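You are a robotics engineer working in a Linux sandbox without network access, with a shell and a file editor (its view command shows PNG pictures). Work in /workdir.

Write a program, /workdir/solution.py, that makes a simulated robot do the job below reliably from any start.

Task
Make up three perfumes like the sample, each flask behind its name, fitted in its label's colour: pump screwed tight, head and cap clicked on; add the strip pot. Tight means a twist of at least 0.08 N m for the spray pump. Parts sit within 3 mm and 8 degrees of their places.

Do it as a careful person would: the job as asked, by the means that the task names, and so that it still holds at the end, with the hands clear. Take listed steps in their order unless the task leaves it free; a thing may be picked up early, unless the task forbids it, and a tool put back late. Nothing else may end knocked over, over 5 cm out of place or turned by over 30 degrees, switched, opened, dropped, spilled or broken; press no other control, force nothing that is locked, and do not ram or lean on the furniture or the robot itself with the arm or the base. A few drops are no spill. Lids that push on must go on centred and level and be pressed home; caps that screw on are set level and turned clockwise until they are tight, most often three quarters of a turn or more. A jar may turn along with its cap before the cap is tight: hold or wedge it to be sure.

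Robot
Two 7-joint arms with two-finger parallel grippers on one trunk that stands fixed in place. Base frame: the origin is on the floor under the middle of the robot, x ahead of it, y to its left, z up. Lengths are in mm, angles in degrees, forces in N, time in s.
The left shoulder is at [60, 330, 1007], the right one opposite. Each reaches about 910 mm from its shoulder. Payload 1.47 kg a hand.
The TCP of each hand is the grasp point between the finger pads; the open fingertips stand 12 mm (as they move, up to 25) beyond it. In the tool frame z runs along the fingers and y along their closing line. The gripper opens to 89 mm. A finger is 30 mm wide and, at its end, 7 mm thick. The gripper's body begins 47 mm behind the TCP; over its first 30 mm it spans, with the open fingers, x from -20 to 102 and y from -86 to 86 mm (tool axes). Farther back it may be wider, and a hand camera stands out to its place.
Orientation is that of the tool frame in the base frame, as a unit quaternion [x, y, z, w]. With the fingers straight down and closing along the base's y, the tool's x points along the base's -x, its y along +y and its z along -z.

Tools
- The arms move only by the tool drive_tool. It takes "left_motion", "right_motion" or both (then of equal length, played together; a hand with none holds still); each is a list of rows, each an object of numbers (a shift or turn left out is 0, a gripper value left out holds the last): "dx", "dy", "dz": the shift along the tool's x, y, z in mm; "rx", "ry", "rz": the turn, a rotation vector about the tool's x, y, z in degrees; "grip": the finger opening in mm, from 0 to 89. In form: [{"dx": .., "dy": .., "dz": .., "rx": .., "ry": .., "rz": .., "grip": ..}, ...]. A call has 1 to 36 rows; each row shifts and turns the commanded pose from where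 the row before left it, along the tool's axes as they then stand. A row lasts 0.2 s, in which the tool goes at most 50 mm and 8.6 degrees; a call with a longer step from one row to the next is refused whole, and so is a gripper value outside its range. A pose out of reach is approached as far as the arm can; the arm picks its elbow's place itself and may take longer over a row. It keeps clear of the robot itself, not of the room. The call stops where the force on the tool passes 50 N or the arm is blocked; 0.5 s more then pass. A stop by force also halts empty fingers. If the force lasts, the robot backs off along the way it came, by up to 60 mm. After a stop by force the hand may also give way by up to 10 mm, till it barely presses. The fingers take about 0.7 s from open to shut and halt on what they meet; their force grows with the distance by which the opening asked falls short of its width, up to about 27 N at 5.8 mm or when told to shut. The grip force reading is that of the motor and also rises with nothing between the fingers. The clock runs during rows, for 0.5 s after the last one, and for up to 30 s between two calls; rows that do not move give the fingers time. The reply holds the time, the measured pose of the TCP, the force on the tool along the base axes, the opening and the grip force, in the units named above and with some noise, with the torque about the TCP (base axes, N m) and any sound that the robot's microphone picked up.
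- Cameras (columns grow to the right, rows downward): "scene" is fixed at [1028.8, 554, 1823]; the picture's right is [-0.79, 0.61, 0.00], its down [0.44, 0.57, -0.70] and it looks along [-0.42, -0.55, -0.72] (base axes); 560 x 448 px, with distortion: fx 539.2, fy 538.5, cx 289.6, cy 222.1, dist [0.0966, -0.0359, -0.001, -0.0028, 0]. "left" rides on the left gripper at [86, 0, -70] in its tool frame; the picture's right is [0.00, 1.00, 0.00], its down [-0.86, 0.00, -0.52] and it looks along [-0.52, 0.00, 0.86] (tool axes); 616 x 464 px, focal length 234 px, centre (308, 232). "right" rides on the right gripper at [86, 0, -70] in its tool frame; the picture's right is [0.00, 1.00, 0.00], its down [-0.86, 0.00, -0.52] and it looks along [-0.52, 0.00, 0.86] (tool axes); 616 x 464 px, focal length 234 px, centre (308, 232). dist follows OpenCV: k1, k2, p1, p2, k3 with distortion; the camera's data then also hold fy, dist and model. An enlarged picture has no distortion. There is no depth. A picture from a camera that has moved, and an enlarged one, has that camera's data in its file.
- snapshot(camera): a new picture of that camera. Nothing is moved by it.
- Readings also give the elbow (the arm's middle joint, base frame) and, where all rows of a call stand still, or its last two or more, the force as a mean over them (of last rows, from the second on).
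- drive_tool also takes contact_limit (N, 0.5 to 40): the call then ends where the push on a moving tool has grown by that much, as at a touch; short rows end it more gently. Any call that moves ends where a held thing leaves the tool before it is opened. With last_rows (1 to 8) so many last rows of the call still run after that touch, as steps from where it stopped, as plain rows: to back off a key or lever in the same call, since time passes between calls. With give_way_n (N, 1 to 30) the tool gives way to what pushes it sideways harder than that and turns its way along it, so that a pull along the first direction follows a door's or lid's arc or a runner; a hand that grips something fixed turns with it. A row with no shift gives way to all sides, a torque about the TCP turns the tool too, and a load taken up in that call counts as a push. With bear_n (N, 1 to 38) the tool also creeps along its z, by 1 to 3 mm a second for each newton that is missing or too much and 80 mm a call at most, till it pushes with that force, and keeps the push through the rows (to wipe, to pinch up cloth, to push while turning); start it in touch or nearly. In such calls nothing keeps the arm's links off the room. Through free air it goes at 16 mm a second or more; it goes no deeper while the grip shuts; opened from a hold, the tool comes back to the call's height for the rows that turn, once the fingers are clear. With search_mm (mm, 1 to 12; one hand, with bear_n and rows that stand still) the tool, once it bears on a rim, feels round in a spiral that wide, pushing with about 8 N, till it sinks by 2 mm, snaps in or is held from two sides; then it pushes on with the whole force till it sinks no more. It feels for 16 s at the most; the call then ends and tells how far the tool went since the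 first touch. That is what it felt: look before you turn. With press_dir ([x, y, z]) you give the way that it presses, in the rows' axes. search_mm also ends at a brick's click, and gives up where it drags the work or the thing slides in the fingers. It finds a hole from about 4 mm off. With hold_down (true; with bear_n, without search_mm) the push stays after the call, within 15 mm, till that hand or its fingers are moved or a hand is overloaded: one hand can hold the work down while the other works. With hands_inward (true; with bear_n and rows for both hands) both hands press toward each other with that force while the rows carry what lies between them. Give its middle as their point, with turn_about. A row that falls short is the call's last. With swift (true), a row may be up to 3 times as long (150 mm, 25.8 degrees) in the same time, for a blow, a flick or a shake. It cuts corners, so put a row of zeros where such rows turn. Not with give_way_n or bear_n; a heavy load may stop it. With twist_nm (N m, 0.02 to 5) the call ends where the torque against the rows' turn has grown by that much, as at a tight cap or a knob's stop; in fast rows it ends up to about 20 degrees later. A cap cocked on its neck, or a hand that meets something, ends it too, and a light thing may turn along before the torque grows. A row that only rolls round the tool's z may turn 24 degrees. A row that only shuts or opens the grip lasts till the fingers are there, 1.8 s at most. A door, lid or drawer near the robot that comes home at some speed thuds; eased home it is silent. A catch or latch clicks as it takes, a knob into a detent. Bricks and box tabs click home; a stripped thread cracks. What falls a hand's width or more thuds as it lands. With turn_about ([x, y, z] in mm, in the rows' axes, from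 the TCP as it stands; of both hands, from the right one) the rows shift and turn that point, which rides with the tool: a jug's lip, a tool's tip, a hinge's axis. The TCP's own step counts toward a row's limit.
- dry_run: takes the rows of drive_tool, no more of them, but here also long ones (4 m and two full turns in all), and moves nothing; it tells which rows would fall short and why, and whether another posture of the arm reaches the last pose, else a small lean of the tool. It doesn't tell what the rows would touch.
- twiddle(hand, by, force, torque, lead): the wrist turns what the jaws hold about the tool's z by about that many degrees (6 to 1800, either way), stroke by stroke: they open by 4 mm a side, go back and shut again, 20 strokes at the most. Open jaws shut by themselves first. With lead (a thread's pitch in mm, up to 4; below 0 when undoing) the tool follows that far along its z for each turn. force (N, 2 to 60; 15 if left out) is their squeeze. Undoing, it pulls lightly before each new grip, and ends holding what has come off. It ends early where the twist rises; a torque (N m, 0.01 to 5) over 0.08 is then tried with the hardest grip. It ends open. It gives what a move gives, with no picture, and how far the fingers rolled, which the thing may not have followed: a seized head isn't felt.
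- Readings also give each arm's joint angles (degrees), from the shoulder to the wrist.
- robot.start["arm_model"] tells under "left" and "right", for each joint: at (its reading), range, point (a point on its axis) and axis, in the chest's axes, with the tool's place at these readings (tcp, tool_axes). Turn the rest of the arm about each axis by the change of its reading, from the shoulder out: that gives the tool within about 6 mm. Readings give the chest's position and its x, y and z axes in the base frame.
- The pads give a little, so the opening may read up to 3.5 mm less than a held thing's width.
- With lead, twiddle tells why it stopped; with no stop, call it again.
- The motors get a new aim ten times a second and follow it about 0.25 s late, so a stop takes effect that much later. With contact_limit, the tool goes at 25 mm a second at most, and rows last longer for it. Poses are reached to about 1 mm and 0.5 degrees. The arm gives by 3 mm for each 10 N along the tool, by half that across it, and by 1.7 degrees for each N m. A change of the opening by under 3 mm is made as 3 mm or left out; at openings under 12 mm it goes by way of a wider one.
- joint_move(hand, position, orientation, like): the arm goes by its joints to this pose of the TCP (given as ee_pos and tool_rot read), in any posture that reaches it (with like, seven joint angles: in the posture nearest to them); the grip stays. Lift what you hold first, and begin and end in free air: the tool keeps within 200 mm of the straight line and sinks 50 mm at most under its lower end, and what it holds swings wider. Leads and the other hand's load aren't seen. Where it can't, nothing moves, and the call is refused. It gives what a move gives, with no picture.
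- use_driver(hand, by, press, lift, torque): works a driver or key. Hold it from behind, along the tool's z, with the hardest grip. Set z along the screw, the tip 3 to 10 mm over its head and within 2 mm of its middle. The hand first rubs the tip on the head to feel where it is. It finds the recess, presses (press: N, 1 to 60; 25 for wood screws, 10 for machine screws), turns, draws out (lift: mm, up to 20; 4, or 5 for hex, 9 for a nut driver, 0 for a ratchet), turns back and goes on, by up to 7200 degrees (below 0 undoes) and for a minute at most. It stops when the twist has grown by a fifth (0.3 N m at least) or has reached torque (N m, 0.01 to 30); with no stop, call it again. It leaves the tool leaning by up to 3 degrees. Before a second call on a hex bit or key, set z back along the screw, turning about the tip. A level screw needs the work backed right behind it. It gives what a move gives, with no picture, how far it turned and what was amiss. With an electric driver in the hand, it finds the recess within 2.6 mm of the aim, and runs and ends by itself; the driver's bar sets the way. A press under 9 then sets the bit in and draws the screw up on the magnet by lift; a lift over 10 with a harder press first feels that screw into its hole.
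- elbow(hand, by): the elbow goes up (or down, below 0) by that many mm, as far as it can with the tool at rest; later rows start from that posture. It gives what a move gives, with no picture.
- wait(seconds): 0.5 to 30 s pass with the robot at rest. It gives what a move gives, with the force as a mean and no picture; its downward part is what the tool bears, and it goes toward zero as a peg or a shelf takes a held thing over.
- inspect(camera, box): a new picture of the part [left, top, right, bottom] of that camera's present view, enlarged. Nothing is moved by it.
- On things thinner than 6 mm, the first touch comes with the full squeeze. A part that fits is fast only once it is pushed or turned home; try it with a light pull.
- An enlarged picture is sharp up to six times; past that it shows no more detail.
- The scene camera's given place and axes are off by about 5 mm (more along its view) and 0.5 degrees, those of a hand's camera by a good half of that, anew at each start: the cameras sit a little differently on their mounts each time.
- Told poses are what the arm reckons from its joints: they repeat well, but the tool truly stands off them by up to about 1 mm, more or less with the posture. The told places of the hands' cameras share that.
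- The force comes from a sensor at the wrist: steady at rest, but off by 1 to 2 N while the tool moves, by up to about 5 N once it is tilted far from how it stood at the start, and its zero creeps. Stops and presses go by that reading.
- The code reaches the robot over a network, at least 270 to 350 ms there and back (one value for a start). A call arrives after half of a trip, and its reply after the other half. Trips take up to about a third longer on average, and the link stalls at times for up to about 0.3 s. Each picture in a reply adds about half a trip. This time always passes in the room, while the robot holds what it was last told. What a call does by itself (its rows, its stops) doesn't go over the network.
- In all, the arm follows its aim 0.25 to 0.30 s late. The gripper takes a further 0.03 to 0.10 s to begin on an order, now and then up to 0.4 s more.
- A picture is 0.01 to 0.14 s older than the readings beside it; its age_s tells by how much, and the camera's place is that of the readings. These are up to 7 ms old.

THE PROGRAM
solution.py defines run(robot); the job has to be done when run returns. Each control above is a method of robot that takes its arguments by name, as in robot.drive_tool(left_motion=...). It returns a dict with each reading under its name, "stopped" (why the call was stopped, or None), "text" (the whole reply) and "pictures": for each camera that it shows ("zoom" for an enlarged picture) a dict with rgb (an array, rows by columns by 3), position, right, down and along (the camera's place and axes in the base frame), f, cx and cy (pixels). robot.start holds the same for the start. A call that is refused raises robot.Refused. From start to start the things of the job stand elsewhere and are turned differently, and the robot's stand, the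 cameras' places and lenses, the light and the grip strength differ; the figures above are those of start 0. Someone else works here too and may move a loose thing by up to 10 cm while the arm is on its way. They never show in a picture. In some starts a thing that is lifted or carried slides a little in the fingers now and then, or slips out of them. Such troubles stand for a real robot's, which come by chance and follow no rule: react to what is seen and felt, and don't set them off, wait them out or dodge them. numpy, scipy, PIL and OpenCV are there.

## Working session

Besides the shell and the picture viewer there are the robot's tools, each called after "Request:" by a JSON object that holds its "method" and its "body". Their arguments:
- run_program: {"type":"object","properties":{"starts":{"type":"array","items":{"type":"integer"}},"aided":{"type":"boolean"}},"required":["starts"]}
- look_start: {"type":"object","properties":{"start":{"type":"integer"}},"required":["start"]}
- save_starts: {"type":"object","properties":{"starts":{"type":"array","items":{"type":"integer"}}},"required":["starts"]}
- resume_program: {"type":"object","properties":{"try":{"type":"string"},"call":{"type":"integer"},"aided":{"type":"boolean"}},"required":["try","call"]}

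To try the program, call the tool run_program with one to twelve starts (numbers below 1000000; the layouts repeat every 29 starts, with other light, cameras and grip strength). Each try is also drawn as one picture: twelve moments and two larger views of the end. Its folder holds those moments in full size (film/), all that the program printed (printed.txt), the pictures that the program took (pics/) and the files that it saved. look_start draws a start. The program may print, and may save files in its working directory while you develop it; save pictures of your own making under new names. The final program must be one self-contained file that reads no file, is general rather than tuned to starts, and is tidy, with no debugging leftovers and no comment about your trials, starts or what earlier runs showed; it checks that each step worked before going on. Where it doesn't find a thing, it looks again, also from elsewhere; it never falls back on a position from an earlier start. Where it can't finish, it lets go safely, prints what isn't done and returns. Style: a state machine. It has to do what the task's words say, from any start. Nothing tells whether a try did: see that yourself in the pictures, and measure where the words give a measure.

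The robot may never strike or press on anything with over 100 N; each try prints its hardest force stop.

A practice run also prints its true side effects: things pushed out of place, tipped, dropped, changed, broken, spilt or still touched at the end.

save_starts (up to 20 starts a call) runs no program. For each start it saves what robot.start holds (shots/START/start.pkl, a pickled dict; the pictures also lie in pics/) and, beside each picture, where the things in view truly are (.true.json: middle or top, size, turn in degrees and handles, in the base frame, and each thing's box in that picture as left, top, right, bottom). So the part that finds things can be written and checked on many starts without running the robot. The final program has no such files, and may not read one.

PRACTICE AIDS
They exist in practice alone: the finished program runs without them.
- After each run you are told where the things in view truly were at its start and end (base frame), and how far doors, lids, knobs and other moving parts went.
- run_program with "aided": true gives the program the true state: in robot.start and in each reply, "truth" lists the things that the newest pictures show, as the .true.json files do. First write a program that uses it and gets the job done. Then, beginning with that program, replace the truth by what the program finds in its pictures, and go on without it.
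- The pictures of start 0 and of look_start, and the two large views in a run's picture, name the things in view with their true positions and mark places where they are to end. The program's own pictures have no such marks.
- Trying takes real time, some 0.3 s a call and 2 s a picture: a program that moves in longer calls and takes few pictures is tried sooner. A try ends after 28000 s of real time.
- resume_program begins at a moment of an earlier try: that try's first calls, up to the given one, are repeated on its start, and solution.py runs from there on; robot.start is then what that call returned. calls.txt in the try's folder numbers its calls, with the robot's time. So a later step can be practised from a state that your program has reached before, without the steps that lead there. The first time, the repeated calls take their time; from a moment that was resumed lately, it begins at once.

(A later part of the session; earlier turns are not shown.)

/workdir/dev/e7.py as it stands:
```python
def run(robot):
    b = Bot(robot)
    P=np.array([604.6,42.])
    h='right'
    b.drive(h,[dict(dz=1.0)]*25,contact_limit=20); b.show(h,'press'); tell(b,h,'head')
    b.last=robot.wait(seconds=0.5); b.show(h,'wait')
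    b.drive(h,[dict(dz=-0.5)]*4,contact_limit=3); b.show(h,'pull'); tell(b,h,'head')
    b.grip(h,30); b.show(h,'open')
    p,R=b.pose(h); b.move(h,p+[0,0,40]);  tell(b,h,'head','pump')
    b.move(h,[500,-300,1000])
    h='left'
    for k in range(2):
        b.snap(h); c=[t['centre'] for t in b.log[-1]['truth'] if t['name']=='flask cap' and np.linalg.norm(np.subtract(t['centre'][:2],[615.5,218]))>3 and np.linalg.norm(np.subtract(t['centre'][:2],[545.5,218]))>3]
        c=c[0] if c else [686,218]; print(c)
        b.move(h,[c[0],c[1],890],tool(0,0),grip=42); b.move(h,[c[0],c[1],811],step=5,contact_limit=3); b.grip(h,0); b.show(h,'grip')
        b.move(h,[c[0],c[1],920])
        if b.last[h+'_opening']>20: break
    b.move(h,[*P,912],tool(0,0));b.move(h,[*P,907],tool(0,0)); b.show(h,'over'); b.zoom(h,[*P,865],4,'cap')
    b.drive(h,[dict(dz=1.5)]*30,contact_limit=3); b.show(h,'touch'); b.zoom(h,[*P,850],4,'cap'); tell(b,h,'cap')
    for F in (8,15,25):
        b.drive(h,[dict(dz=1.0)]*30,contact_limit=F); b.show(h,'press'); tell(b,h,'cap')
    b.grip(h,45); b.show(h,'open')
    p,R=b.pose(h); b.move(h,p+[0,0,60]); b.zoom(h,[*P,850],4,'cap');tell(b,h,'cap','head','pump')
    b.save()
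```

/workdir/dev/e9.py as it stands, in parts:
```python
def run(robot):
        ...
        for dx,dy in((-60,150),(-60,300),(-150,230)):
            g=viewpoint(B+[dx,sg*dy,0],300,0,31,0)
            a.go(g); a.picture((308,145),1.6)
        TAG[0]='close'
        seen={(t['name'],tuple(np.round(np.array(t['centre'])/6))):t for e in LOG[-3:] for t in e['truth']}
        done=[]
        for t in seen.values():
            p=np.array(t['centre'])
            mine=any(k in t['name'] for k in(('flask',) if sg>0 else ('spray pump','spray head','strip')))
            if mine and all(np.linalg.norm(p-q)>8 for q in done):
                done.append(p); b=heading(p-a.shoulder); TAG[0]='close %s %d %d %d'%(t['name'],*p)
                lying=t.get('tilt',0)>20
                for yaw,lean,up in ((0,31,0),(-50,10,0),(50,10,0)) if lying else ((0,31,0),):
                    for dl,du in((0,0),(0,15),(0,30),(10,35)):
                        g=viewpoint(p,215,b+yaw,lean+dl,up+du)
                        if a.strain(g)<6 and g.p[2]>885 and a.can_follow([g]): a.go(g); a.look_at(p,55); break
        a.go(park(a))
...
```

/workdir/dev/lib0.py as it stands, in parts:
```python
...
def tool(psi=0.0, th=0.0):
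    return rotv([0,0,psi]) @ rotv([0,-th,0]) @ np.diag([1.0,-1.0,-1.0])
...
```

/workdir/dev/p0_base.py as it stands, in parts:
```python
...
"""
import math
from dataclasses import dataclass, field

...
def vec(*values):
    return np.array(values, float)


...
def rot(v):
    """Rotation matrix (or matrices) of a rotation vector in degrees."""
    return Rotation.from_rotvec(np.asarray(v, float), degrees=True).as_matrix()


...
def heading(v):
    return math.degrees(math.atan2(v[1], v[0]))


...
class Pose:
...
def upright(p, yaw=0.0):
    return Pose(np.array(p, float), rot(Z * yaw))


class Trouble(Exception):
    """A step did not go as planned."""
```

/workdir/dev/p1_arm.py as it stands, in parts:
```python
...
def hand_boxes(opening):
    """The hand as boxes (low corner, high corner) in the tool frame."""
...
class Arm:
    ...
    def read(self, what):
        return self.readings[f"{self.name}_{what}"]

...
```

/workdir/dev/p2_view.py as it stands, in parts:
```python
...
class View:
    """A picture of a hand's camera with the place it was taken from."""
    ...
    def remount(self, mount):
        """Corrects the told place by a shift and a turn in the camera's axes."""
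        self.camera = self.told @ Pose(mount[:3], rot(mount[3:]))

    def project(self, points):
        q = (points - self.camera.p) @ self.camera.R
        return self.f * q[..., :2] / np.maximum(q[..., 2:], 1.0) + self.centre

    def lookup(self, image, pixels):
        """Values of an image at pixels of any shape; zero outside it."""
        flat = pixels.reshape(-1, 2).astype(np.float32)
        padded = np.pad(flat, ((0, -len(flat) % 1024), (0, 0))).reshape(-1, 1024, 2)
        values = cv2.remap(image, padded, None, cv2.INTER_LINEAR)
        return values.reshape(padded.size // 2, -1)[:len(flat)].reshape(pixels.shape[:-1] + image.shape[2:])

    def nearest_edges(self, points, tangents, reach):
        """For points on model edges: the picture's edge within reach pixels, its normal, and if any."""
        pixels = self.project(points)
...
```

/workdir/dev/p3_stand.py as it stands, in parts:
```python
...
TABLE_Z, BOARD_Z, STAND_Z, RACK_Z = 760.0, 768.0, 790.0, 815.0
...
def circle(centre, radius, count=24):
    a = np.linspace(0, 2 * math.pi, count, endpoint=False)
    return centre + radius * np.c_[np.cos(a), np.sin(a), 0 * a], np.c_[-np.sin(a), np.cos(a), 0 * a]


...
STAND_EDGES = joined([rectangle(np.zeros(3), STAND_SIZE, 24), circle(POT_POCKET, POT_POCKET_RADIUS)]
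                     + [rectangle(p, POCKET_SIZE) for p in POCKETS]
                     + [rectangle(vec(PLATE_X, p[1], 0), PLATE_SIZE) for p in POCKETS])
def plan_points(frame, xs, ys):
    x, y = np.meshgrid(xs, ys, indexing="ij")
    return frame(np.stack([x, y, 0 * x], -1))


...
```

View /workdir/v/m.png

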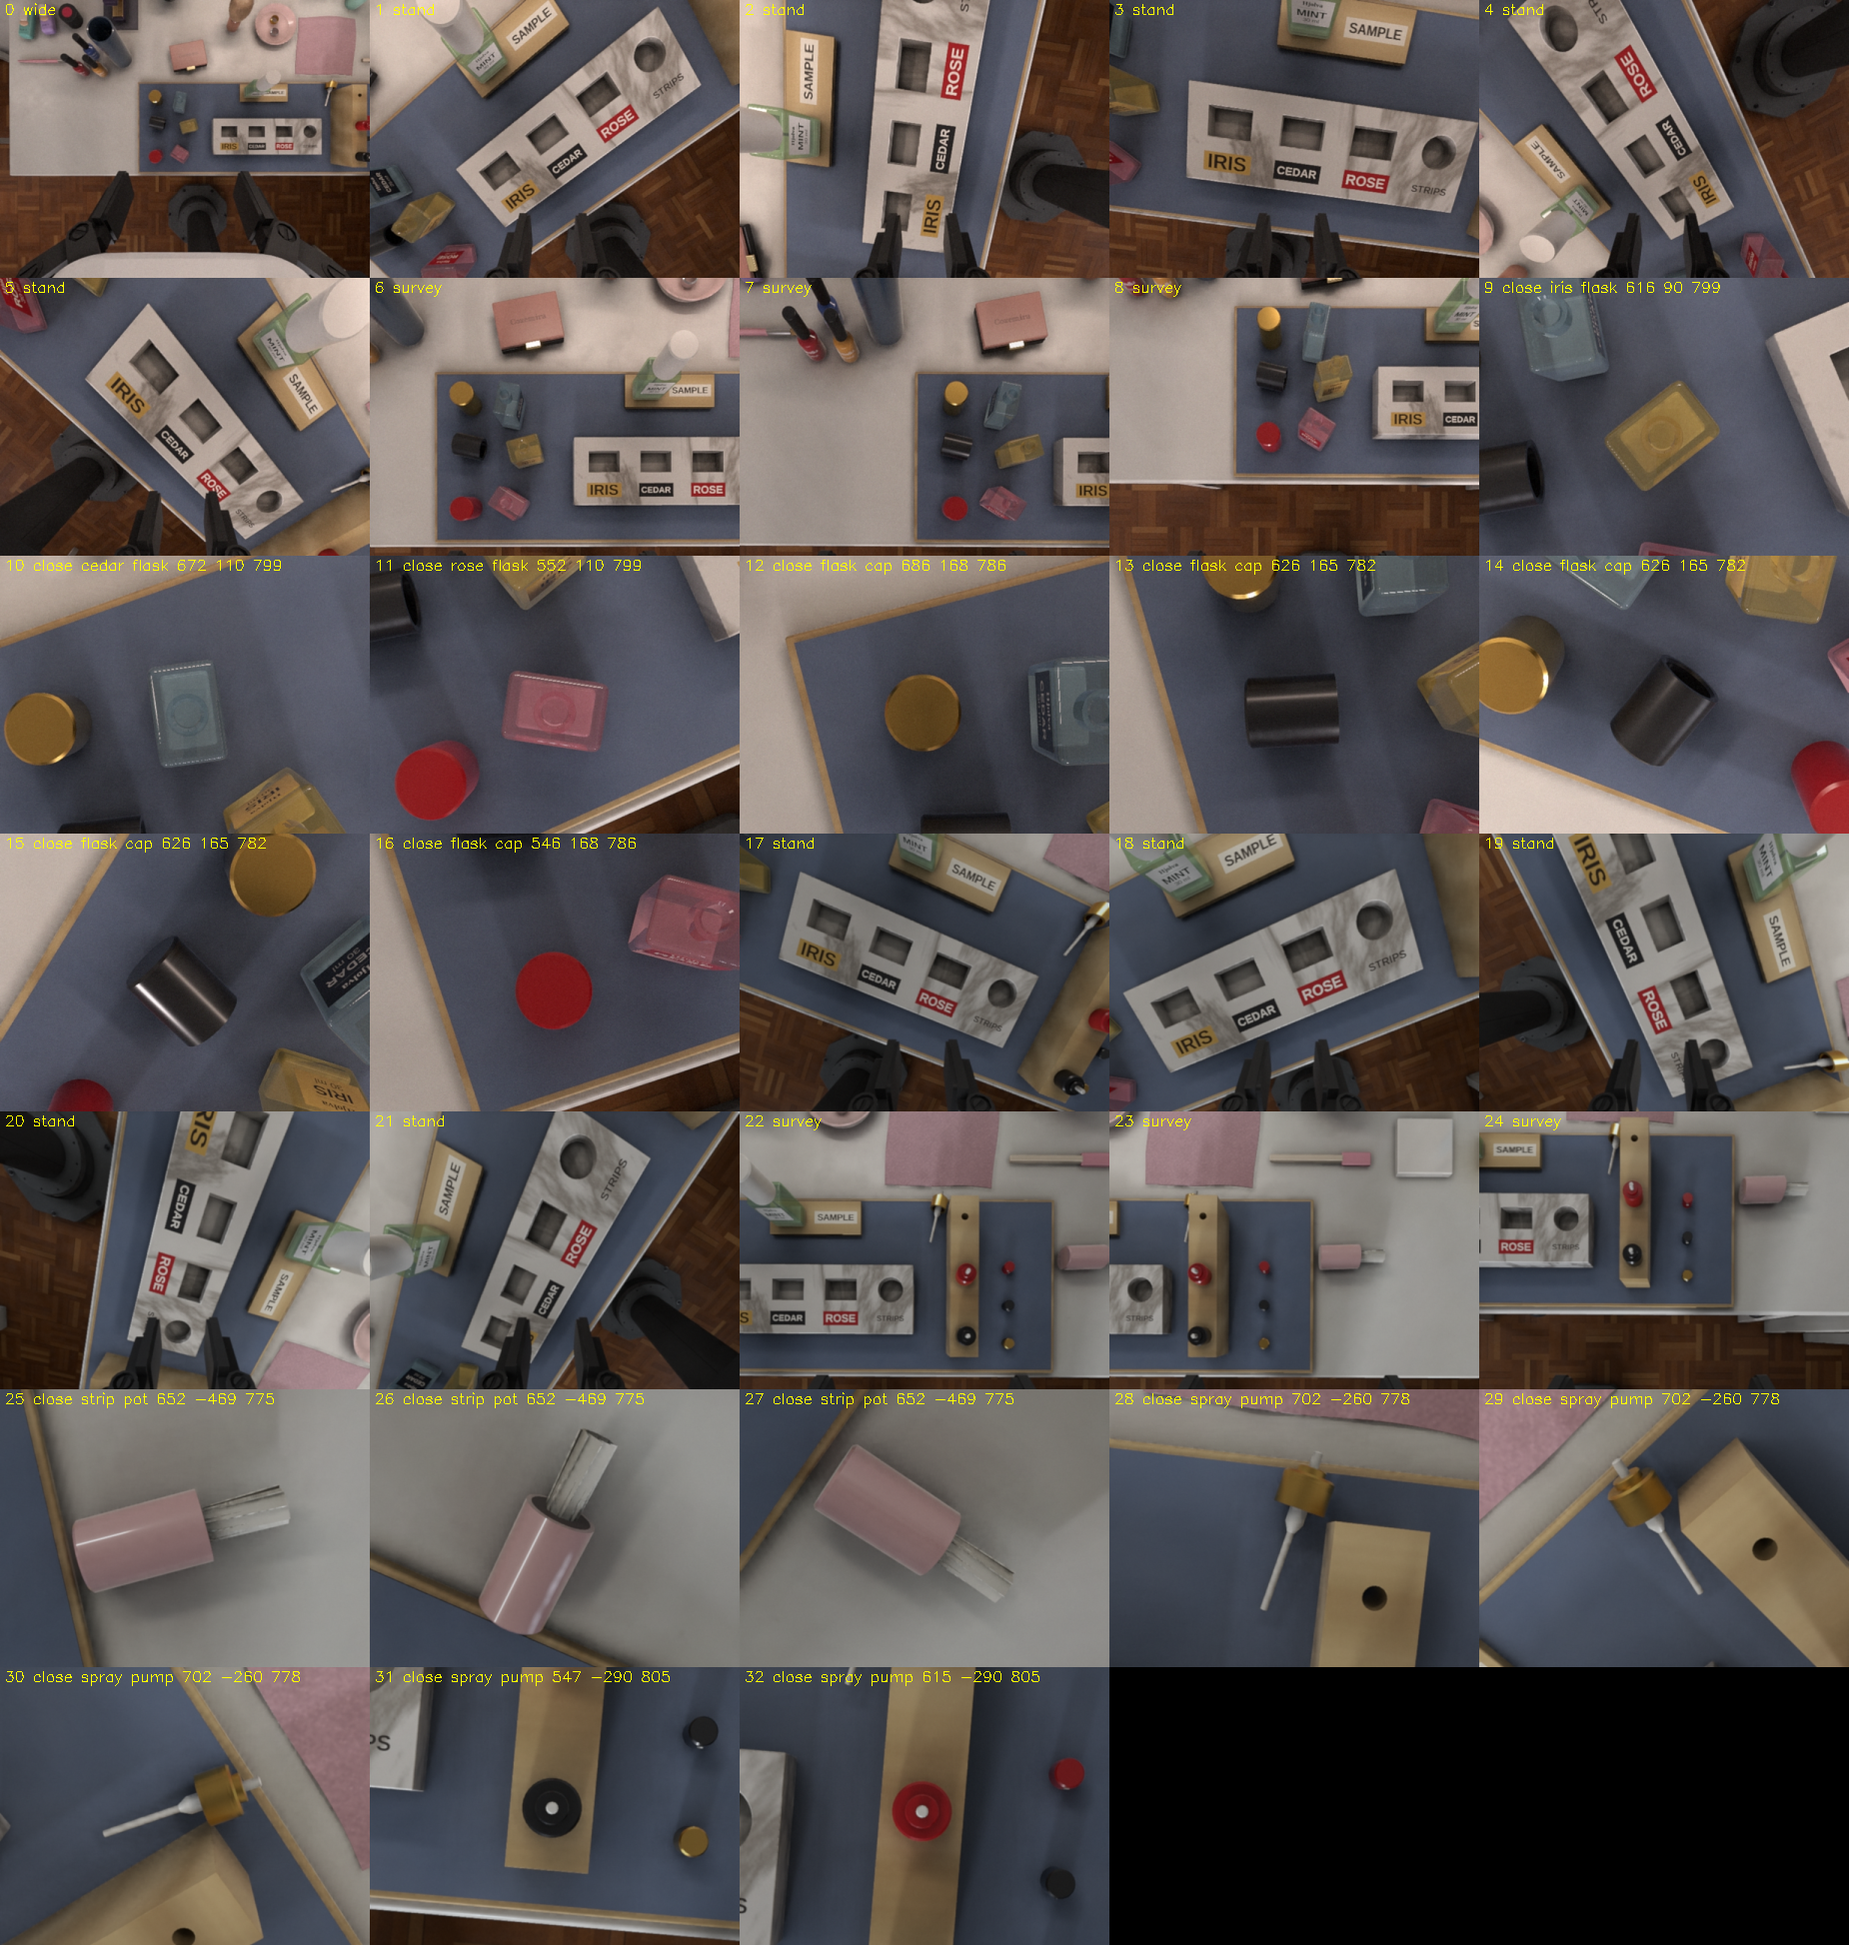

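```bash
cd /workdir/dev; python3 - <<'E'
s=open('p2_view.py').read()
s=s.replace('''        self.camera = self.told @ Pose(mount[:3], rot(mount[3:]))
''','''        self.camera = self.told @ Pose(mount[:3], rot(mount[3:]))

    def cover(self, bodies, margin=0):
        """A mask of the pixels that these convex bodies (arrays of corners) cover."""
        mask = np.zeros(self.rgb.shape[:2], np.uint8)
        for corners in bodies:
            pixels = np.clip(self.project(corners), -20000, 20000)
            cv2.fillConvexPoly(mask, cv2.convexHull(np.round(pixels).astype(np.int32)), 1)
        return cv2.dilate(mask, np.ones((2 * margin + 1,) * 2, np.uint8))

    def free_of(self, bodies=()):
        """An image that is 1 where neither the hand nor these bodies are in the way."""
        hand = [self.tool(corners_of(box)) for box in hand_boxes(self.opening)[:-3]]
        return 1 - (self.cover(hand, 4) | self.cover(bodies, 1)).astype(np.float32)
''')
open('p2_view.py','w').write(s)
s=open('p0_base.py').read()
s=s.replace('''class Trouble''','''def corners_of(box):
    """The eight corners of a box given by its low and high corner."""
    return np.array(list(itertools.product(*np.transpose(box))), float)


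class Trouble''').replace("import math\n","import itertools\nimport math\n")
open('p0_base.py','w').write(s)
s=open('p3_stand.py').read()
s+='''

def calibrate(views, stand):
    """Fits the camera's mount and the stand's pose to the stand's edges in several views.

    Returns both, with the share of the edges that then agree with the pictures.
    """
    points, tangents = STAND_EDGES
    free = [view.free_of() for view in views]
    guess = np.r_[np.zeros(6), stand.p, heading(stand.R[:, 0])]
    expected = np.r_[np.zeros(6), guess[6:8], STAND_Z, guess[9]]
    spread = vec(4, 4, 4, 0.5, 0.5, 0.5, 50, 50, 0.05, 10)

    def apply(values):
        for view in views:
            view.remount(values[:6])
        return upright(values[6:9], values[9])

    for reach in (16, 12, 8, 5, 3, 2, 2):
        stand = apply(guess)
        matches = []
        for view, mask in zip(views, free):
            pixels, normals, found = view.nearest_edges(stand(points), tangents @ stand.R.T, reach)
            found &= view.lookup(mask, pixels) > 0.99
            matches.append((view, points[found], pixels[found], normals[found]))

        def misfit(values):
            pose = apply(values)
            errors = [((v.project(pose(p)) - q) * n).sum(1) for v, p, q, n in matches]
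            return np.concatenate(errors + [(values - expected) / spread])

        fit = least_squares(misfit, guess, loss="soft_l1", f_scale=reach / 6, x_scale=spread, max_nfev=12)
        guess = fit.x
    return guess[:6], apply(guess), np.sum(abs(fit.fun) < 1.0) / (len(points) * len(views))
'''
open('p3_stand.py','w').write(s)
E
cat > off.py <<'E'
import glob,pickle,sys,time,os
src=''.join(open(f).read() for f in sorted(glob.glob('/workdir/dev/p[0-9]*.py')))
exec(compile(src,'sol','exec'))
np.set_printoptions(precision=2,suppress=True,linewidth=160)
def load(d):
    return pickle.load(open(d+'/log.pkl','rb'))
def mkview(e,mount=np.zeros(6)):
    h=e['hand']; r=e['read']
    return View(e['pic'],Pose(np.array(r[h+'_ee_pos']),Rotation.from_quat(r[h+'_tool_rot']).as_matrix()),r[h+'_opening'],mount)
DIRS=sorted(glob.glob('/workdir/runs/015*'))+['/workdir/runs/014_start4']
E
cat > t1.py <<'E'
from off import *
out={}
for d in DIRS:
    D=load(d); L=D['log']
    tr=[t['centre'] for e in L for t in e['truth'] if t['name']=='perfume stand'][0]
    S=upright(D['S'],0)
    for h in('left','right'):
        t0=time.time()
        vs=[mkview(e) for e in L if e['tag']=='stand' and e['hand']==h]
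        m,S,q=calibrate(vs,S)
        out[d,h]=(m,S.p,heading(S.R[:,0]))
        print(d[-7:],h[0],len(vs),m,S.p-np.array(tr)-[0,0,11],'yaw %.2f q %.2f t %.1f'%(heading(S.R[:,0]),q,time.time()-t0))
pickle.dump(out,open('cal.pkl','wb'))
E
python3 t1.py; cd ..; python3 - <<'E'
import json,numpy as np
o=[]
for s in range(29):
    seen={}
    for c in ['scene','left','right']:
        for t in json.load(open(f'shots/{s}/pics/000_{c}.true.json'))['things']:
            seen[(t['name'],tuple(t['centre']))]=t
    p=[t['centre'] for t in seen.values() if t['name']=='spray pump' and t.get('tilt',0)<10]
    o.append((s,[(int(a[0]),int(a[1]+190)) for a in sorted(p)]))
print(' '.join('%d:%s'%(s,','.join('%d'%a[0] for a in p)+'/%d'%p[0][1] if p else '?') for s,p in o))
E
```

```text
start30 l 5 [ 0.26  2.38 -1.1  -0.03 -0.05  1.14] [-0.28 -0.13 -0.01] yaw -1.04 q 0.85 t 0.2
start30 r 5 [ 1.04 -1.01 -1.25  0.04  0.09  0.06] [ 0.39 -0.53  0.  ] yaw 0.12 q 0.83 t 0.1
start35 l 5 [ 2.26 -1.3  -1.37  0.24 -0.07  0.45] [-0.22  0.53 -1.27] yaw -0.72 q 0.86 t 0.1
start35 r 5 [-2.61 -0.69  1.95  0.09 -0.1  -0.63] [-0.58  0.25 -0.  ] yaw 0.37 q 0.84 t 0.1
start37 l 5 [-1.33 -2.58  1.17 -0.29  0.33 -1.11] [ 0.23 -0.29 -0.02] yaw 1.30 q 0.85 t 0.1
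start37 r 5 [ 4.46 -1.05  2.46 -0.11 -0.04  0.05] [-0.21 -0.04 -0.  ] yaw 0.31 q 0.82 t 0.1
start39 l 5 [-1.65  1.53 -1.78  0.08 -0.02  0.97] [-1.45 -0.   -0.01] yaw -1.31 q 0.86 t 0.1
start39 r 5 [-2.15 -2.36  2.84 -0.02 -0.28  1.52] [ 0.09 -0.44  0.53] yaw -1.60 q 0.83 t 0.1
start41 l 5 [ 0.44  2.84  6.72 -0.08 -0.03 -0.03] [ 0.49 -0.52  0.01] yaw 0.13 q 0.85 t 0.1
start41 r 5 [-0.39  0.73  3.44 -0.01  0.06 -0.07] [ 0.56 -0.95 -0.01] yaw 0.09 q 0.82 t 0.1
start45 l 3 [ 0.13  2.52 -4.75  0.02  0.27 -0.07] [ 0.39  0.16 -0.  ] yaw -0.12 q 0.90 t 0.1
start45 r 5 [ 0.84  2.48 -4.   -0.24 -0.05  0.44] [ 0.71 -0.67  0.02] yaw -0.84 q 0.85 t 0.1
start48 l 5 [ 0.6   2.04  1.52 -0.05 -0.29 -0.37] [ 0.36 -0.54  1.06] yaw 0.61 q 0.84 t 0.1
start48 r 5 [-1.94  1.84 -4.54  0.22  0.02 -0.74] [0.11 0.47 0.31] yaw 0.63 q 0.81 t 0.1
start49 l 5 [-0.62  1.06 -4.35  0.05  0.06 -0.83] [-0.59 -0.64 -0.01] yaw 0.77 q 0.85 t 0.1
start49 r 5 [ 3.91 -1.96  1.71  0.07 -0.   -0.22] [-1.41 -0.61 -0.29] yaw 0.05 q 0.82 t 0.1
start50 l 5 [-0.28 -0.57 -0.06  0.08 -0.36  0.45] [-0.09 -0.67  0.  ] yaw -0.58 q 0.87 t 0.1
start50 r 5 [ 1.28 -1.17 -2.55 -0.38  0.55 -0.68] [-0.22  0.22 -0.  ] yaw 0.85 q 0.84 t 0.1
start52 l 5 [ 1.52 -5.77 -7.13  0.01  0.27 -1.23] [0.93 0.21 0.02] yaw 1.13 q 0.87 t 0.1
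start52 r 5 [ 1.2  -1.33 -2.87  0.14 -0.1   1.26] [ 0.76 -0.06  0.  ] yaw -1.47 q 0.84 t 0.1
start54 l 5 [ 1.71  1.06  1.15  0.25 -0.38  0.03] [ 0.79 -0.84  0.01] yaw 0.11 q 0.81 t 0.1
start54 r 5 [ 2.15 -2.42  1.29 -0.36  0.43 -0.69] [-0.66 -0.13 -0.01] yaw 0.47 q 0.81 t 0.1
start55 l 5 [ 0.17  1.99 -4.95  0.01  0.16 -0.54] [ 0.69 -1.44  0.02] yaw 0.53 q 0.87 t 0.1
start55 r 5 [-0.51  0.86 -0.14  0.12 -0.35 -0.05] [ 0.18 -0.05 -0.01] yaw -0.27 q 0.83 t 0.1
_start4 l 5 [ 0.99  0.74 -4.27 -0.15  0.17 -0.41] [ 0.05 -0.01 -0.02] yaw 0.15 q 0.87 t 0.1
_start4 r 5 [-0.19 -0.21  0.89  0.19  0.3  -0.32] [ 0.29 -0.3   0.02] yaw 0.32 q 0.82 t 0.1
0:598,666,734/-150 1:665,733/0 2:648,716,784/-100 3:597,665,733/0 4:547,683/-50 5:547,615,683/0 6:684/-50 7:597,665,733/-50 8:598,666,734/0 9:547,615,683/-100 10:547,615,683/0 11:647,715,783/-50 12:598,666,734/0 13:597,665,733/-150 14:547,615,683/50 15:547,615,683/-50 16:597,665,733/-100 17:598,666,734/-50 18:548,616,684/-100 19:597,665,733/-50 20:547,683/50 21:547,615,683/0 22:647,715,783/-50 23:547,615/-100 24:597,665,733/0 25:597,665,733/0 26:615,683/-50 27:548,616,684/-50 28:547,615,683/50
```

```bash
cd /workdir/dev; python3 - <<'E'
s=open('p3_stand.py').read()
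s=s.replace('''            errors = [((v.project(pose(p)) - q) * n).sum(1) for v, p, q, n in matches]
            return np.concatenate(errors + [(values - expected) / spread])

        fit = least_squares(misfit, guess, loss="soft_l1", f_scale=reach / 6, x_scale=spread, max_nfev=12)
''','''            errors = np.concatenate([((v.project(pose(p)) - q) * n).sum(1) for v, p, q, n in matches])
            return np.r_[softened(errors, reach / 5), (values - expected) / spread]

        fit = least_squares(misfit, guess, x_scale=spread, max_nfev=12)
''').replace("abs(fit.fun) < 1.0","abs(fit.fun) < 0.6").replace("50, 50, 0.05, 10","50, 50, 0.1, 10")
open('p3_stand.py','w').write(s)
s=open('p0_base.py').read()
s=s.replace('''def corners_of''','''def softened(errors, scale):
    """Errors whose squares grow only slowly beyond scale, so that outliers count for little."""
    return np.sign(errors) * scale * np.sqrt(np.log1p((errors / scale) ** 2))


def corners_of''')
open('p0_base.py','w').write(s)
E
sed -i "s/if e\['tag'\]=='stand' and/if e['tag'] in('stand','survey') and/" t1.py; python3 t1.py
```

```text
start30 l 8 [ 0.68  2.12 -1.15 -0.12  0.08  0.02] [ 0.25 -0.15 -0.02] yaw 0.08 q 0.72 t 0.3
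start30 r 8 [ 0.36 -1.59 -1.52 -0.16  0.26  0.25] [ 0.45 -0.53  0.06] yaw -0.04 q 0.68 t 0.3
start35 l 8 [ 2.87 -1.69 -2.68  0.02 -0.08 -0.45] [ 0.15  0.64 -0.09] yaw 0.15 q 0.73 t 0.3
start35 r 8 [-2.71 -0.73  1.97  0.09 -0.15 -0.25] [-0.44  0.22 -0.02] yaw -0.01 q 0.70 t 0.2
start37 l 8 [-1.01 -2.49  1.18 -0.25 -0.02  0.19] [-0.34 -0.31 -0.03] yaw -0.02 q 0.71 t 0.3
start37 r 8 [ 3.92 -1.1   2.42 -0.14  0.06  0.4 ] [-0.07 -0.07 -0.  ] yaw -0.02 q 0.67 t 0.2
start39 l 8 [-1.42  1.57 -1.76  0.07  0.2  -0.33] [-0.91 -0.01 -0.04] yaw 0.01 q 0.73 t 0.2
start39 r 8 [-2.34 -2.02  3.36  0.1   0.1  -0.02] [-0.59 -0.4   0.09] yaw -0.02 q 0.68 t 0.2
start41 l 8 [ 0.57  2.97  6.71 -0.04 -0.1   0.09] [ 0.43 -0.5   0.  ] yaw 0.01 q 0.72 t 0.2
start41 r 8 [-0.84  0.64  3.43 -0.04  0.15  0.18] [ 0.65 -0.96 -0.03] yaw -0.13 q 0.67 t 0.2
start45 l 6 [ 0.45  2.33 -4.88 -0.04  0.2  -0.22] [0.47 0.22 0.01] yaw 0.01 q 0.70 t 0.2
start45 r 8 [ 0.94  2.43 -4.02 -0.26  0.06 -0.17] [ 0.5  -0.65  0.03] yaw -0.23 q 0.70 t 0.2
start48 l 8 [ 0.69  1.96  2.49  0.01 -0.47  0.34] [ 0.12 -0.53  0.1 ] yaw -0.10 q 0.71 t 0.3
start48 r 8 [-1.68  1.2  -4.41  0.06 -0.19 -0.11] [0.5  0.5  0.07] yaw -0.04 q 0.67 t 0.3
start49 l 8 [-0.83  1.01 -4.37  0.05 -0.06  0.02] [-0.94 -0.64 -0.  ] yaw -0.08 q 0.71 t 0.3
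start49 r 8 [ 3.75 -1.71  1.54  0.12 -0.01 -0.01] [-1.36 -0.6  -0.07] yaw -0.16 q 0.67 t 0.2
start50 l 8 [-0.25 -0.52 -0.03  0.09 -0.24 -0.11] [ 0.13 -0.65  0.  ] yaw -0.01 q 0.73 t 0.3
start50 r 8 [ 1.37 -1.12 -2.53 -0.38  0.34  0.2 ] [ 0.2   0.2  -0.01] yaw -0.06 q 0.69 t 0.2
start52 l 8 [ 1.85 -5.55 -7.08  0.07 -0.02 -0.12] [0.29 0.08 0.03] yaw -0.02 q 0.74 t 0.3
start52 r 8 [ 0.92 -1.27 -2.88  0.17  0.28 -0.17] [0.32 0.12 0.02] yaw -0.00 q 0.70 t 0.2
start54 l 8 [ 1.08 -0.19  0.97 -0.07 -0.22  0.28] [ 0.94 -0.89  0.08] yaw -0.08 q 0.67 t 0.3
start54 r 8 [ 1.91 -2.27  1.32 -0.33  0.4  -0.21] [-0.46 -0.11 -0.03] yaw -0.01 q 0.67 t 0.3
start55 l 8 [ 0.41  2.14 -4.97  0.05 -0.04  0.04] [ 0.39 -1.42  0.03] yaw -0.08 q 0.74 t 0.3
start55 r 8 [-0.67  1.05 -0.07  0.18 -0.26 -0.23] [ 0.07 -0.06 -0.04] yaw -0.08 q 0.69 t 0.2
_start4 l 8 [ 2.29  1.52 -4.05  0.08 -0.23 -0.34] [-0.04  0.02 -0.07] yaw 0.02 q 0.71 t 0.3
_start4 r 8 [-0.08 -0.11  0.91  0.22  0.18  0.1 ] [ 0.45 -0.29  0.02] yaw -0.12 q 0.69 t 0.3
```

```bash
cd /workdir/dev; cat > t2.py <<'E'
from off import *
import matplotlib; matplotlib.use('Agg'); import matplotlib.pyplot as plt
cal=pickle.load(open('cal.pkl','rb'))
S={}
def add(k,v,w,pts):
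    px=v.project(pts); ok=v.lookup(v.free_of(),px)>0.99
    c=v.lookup(v.smooth,px[ok])/w
    if len(c): S.setdefault(k,[]).append(c)
rng=np.random.default_rng(0)
for d in DIRS:
    L=load(d)['log']
    T={}
    for e in L:
        for t in e['truth']: T[t['name'],tuple(np.round(np.array(t['centre'])/8))]=t
    for h in('left','right'):
        m,sp,yaw=cal[d,h]; st=upright(sp,yaw); B=sp+[23,0,-22]
        vs=[mkview(e,m) for e in L if e['tag']=='stand' and e['hand']==h]
        g=plan_points(st,np.r_[-39,-7,32,38],np.arange(-120,121,6.)).reshape(-1,3)
        c=np.vstack([v.lookup(v.smooth,v.project(g)) for v in vs]); b=c.mean(1)
        w=c[(b>np.percentile(b,60))&(b<np.percentile(b,90))].mean(0)
        print(d[-2:],h[0],w.round(),end='; ')
        for e in L:
            if e['hand']!=h or e['tag'] in('wide','stand'): continue
            v=mkview(e,m)
            add('mat',v,w,B+np.c_[rng.uniform(-100,100,12),rng.uniform(133,150,12),np.zeros(12)])
            add('mat',v,w,B+np.c_[rng.uniform(-100,100,12),rng.uniform(-290,-275,12),np.zeros(12)])
            add('rack',v,w,B+np.c_[rng.choice([-40,-30,30,40,90,-90],12),rng.uniform(-200,-180,12),np.zeros(12)+47])
            add('table',v,w,B+np.c_[rng.uniform(-100,50,8),rng.choice([-470,-450,400,350],8),np.zeros(8)-8])
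            for t in T.values():
                p=np.array(t['centre']); n=t['name']; r=p-B
                if n=='flask cap': k=['red','black','gold'][int(np.clip(round(r[0]/70)+1,0,2))]; rad=8
                elif n=='spray head': k=['gold','black','red'][int(np.clip(round((r[0]+28)/50)+1,0,2))]; rad=3
                elif n=='spray pump' and t.get('tilt',0)<10: k=['black','red','gold'][int(np.clip(round(r[0]/68)+1,0,2))]+'P'; rad=6; p=p+[0,0,14]
                elif n.endswith(' flask'): k=n.split()[0]; rad=10
                elif n=='strip pot' and t.get('tilt',0)<10: k='pot'; rad=8; p=p-[0,0,25]
                else: continue
                add(k,v,w,p+rng.uniform(-1,1,(12,3))*rad*.75)
fig,ax=plt.subplots(2,2,figsize=(17,14))
col=dict(mat='b',rack='brown',table='grey',red='r',redP='r',black='k',blackP='k',gold='orange',goldP='yellow',rose='m',iris='olive',cedar='c',pot='pink')
for k,c in S.items():
    c=np.vstack(c)+0.02; c=c[rng.permutation(len(c))[:700]]; l=np.log(c)
    a=l[:,0]-l[:,1]; b=(l[:,0]+l[:,1])/2-l[:,2]; y=l.mean(1)
    ax[0,0].scatter(a,b,s=4,c=col[k],label=k); ax[0,1].scatter(a,y,s=4,c=col[k]); ax[1,0].scatter(b,y,s=4,c=col[k]); ax[1,1].scatter(a,b,s=4,c=col[k])
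    print('\n',k,np.percentile(a,[10,50,90]),np.percentile(b,[10,50,90]),np.percentile(y,[10,50,90]),end='')
ax[0,0].legend(); ax[1,1].set_xlim(-.4,.5); ax[1,1].set_ylim(-.6,.8)
plt.tight_layout(); plt.savefig('../v/c.png',dpi=75)
E
python3 t2.py
```

```text
Traceback (most recent call last):
  File "/workdir/dev/t2.py", line 2, in <module>
    import matplotlib; matplotlib.use('Agg'); import matplotlib.pyplot as plt
    ^^^^^^^^^^^^^^^^^
ModuleNotFoundError: No module named 'matplotlib'
```

```bash
cd /workdir/dev; python3 - <<'E'
s=open('t2.py').read()
s=s.replace("import matplotlib; matplotlib.use('Agg'); import matplotlib.pyplot as plt\n","")
s=s[:s.index("fig,ax=")]+'''
col=dict(mat=(255,0,0),rack=(30,70,130),table=(128,128,128),red=(0,0,255),redP=(0,0,180),black=(0,0,0),blackP=(60,60,60),gold=(0,140,255),goldP=(0,220,220),rose=(255,0,255),iris=(0,160,0),cedar=(220,200,0),pot=(200,150,255))
im=np.full((700,1500,3),255,np.uint8)
for k,c in S.items():
    c=np.vstack(c)+0.02; c=c[rng.permutation(len(c))[:900]]; l=np.log(c)
    a=l[:,0]-l[:,1]; b=(l[:,0]+l[:,1])/2-l[:,2]; y=l.mean(1)
    for A,B_,Y_ in zip(a,b,y):
        cv2.circle(im,(int(150+A*280),int(520-B_*300)),1,col[k],-1)
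        cv2.circle(im,(int(950+B_*300),int(80-Y_*230)),1,col[k],-1)
    print('\\n',k,np.percentile(a,[5,50,95]),np.percentile(b,[5,50,95]),np.percentile(y,[5,50,95]),end='')
cv2.imwrite('../v/c.png',im)
'''
open('t2.py','w').write(s)
E
python3 t2.py
```

```text
30 l [166. 156. 140.]; Traceback (most recent call last):
  File "/workdir/dev/t2.py", line 25, in <module>
    add('mat',v,w,B+np.c_[rng.uniform(-100,100,12),rng.uniform(-290,-275,12),np.zeros(12)])
    ~~~^^^^^^^^^^^^^^^^^^^^^^^^^^^^^^^^^^^^^^^^^^^^^^^^^^^^^^^^^^^^^^^^^^^^^^^^^^^^^^^^^^^^
  File "/workdir/dev/t2.py", line 6, in add
    c=v.lookup(v.smooth,px[ok])/w
      ~~~~~~~~^^^^^^^^^^^^^^^^^
  File "sol", line 313, in lookup
cv2.error: OpenCV(4.12.0) /io/opencv/modules/imgproc/src/imgwarp.cpp:1703: error: (-215:Assertion failed) !_map1.empty() in function 'remap'
```

View /workdir/v/c.png

```text
The path /workdir/v/c.png does not exist. Please provide a valid path.
```

```bash
cd /workdir/dev; python3 - <<'E'
s=open('p2_view.py').read()
s=s.replace("((0, -len(flat) % 1024), (0, 0))","((0, 256 - len(flat) % 256), (0, 0))").replace("reshape(-1, 1024, 2)","reshape(-1, 256, 2)")
open('p2_view.py','w').write(s)
E
python3 t2.py
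```

```text
30 l [166. 156. 140.]; 30 r [166. 153. 135.]; 35 l [187. 169. 154.]; 35 r [192. 173. 159.]; 37 l [166. 159. 150.]; 37 r [177. 174. 170.]; 39 l [172. 167. 158.]; 39 r [179. 169. 157.]; 41 l [169. 165. 157.]; 41 r [161. 154. 134.]; 45 l [163. 160. 154.]; 45 r [158. 153. 146.]; 48 l [219. 199. 176.]; 48 r [200. 181. 158.]; 49 l [158. 151. 143.]; 49 r [153. 140. 133.]; 50 l [188. 166. 149.]; 50 r [164. 158. 148.]; 52 l [178. 162. 152.]; 52 r [148. 145. 140.]; 54 l [170. 160. 144.]; 54 r [177. 161. 147.]; 55 l [194. 183. 167.]; 55 r [191. 182. 168.]; t4 l [179. 168. 155.]; t4 r [160. 150. 135.]; 
 mat [-0.14 -0.12 -0.1 ] [-0.28 -0.26 -0.23] [-0.85 -0.63 -0.47]
 table [-0.02 -0.01  0.  ] [-0.03 -0.01  0.01] [-0.17  0.01  0.15]
 iris [0.08 0.12 0.17] [0.39 0.5  0.64] [-0.72 -0.53 -0.36]
 cedar [-0.22 -0.17 -0.04] [-0.24 -0.19 -0.09] [-1.34 -0.53 -0.34]
 rose [0.31 0.4  0.53] [0.   0.07 0.11] [-0.66 -0.43 -0.28]
 gold [0.15 0.22 0.24] [0.61 0.79 0.86] [-1.2  -0.76 -0.26]
 black [-0.04 -0.    0.03] [-0.06 -0.02  0.01] [-1.74 -1.45 -1.14]
 red [0.91 1.26 1.51] [0.41 0.54 0.63] [-1.3  -1.09 -0.8 ]
 rack [0.11 0.14 0.19] [0.29 0.36 0.42] [-0.56 -0.34 -0.13]
 pot [0.01 0.18 0.21] [0.01 0.05 0.15] [-2.17 -0.37  0.13]
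 goldP [0.04 0.23 0.38] [0.19 0.8  1.28] [-1.24 -0.73  0.11]
 redP [0.01 1.26 1.6 ] [-0.01  0.54  0.67] [-1.52 -1.13  0.09]
 blackP [-0.04 -0.    0.04] [-0.07 -0.02  0.04] [-2.07 -1.58  0.1 ]
```

View /workdir/v/c.png

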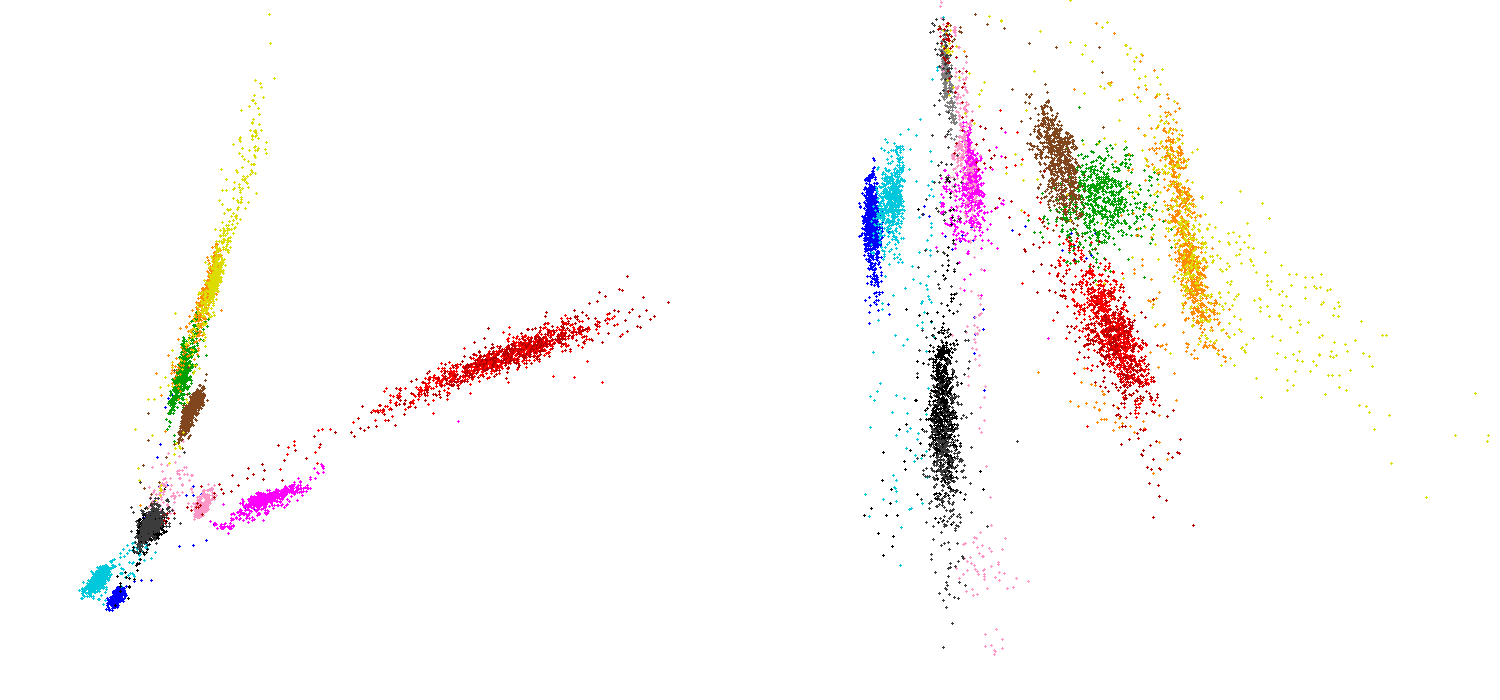

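```bash
cd /workdir; cat > lg2.py <<'E'
import sys,pickle,cv2,glob,numpy as np
# lg2.py cols scale run:start:idx|tagsubstring ...
cols=int(sys.argv[1]); sc=float(sys.argv[2]); ims=[]
for a in sys.argv[3:]:
    r,s,sel=a.split(':'); L=pickle.load(open(glob.glob(f'runs/{r}_start{s}/log.pkl')[0],'rb'))['log']
    idx=[]
    for q in sel.split(','):
        idx+=[int(q)%len(L)] if q.lstrip('-').isdigit() else [i for i,e in enumerate(L) if q in e['tag']+' '+str(e['hand'])]
    for i in idx:
        p=L[i]['pic']['rgb']; im=cv2.copyMakeBorder(p,0,max(0,464-p.shape[0]),0,max(0,616-p.shape[1]),0)[:464,:616,::-1]
        im=cv2.resize(im,None,fx=sc,fy=sc,interpolation=cv2.INTER_AREA)
        ims.append(cv2.putText(im,f"{s}/{i} {L[i]['tag']}",(4,14),0,0.45,(0,255,255),1))
while len(ims)%cols: ims.append(np.zeros_like(ims[0]))
cv2.imwrite('v/m.png',np.vstack([np.hstack(ims[i:i+cols]) for i in range(0,len(ims),cols)]))
E
python3 lg2.py 4 0.72 "015:48:survey right,strip" "015:50:survey right,strip" "015:41:survey right,strip" "015:35:survey right"
```

```text
(no output)
```

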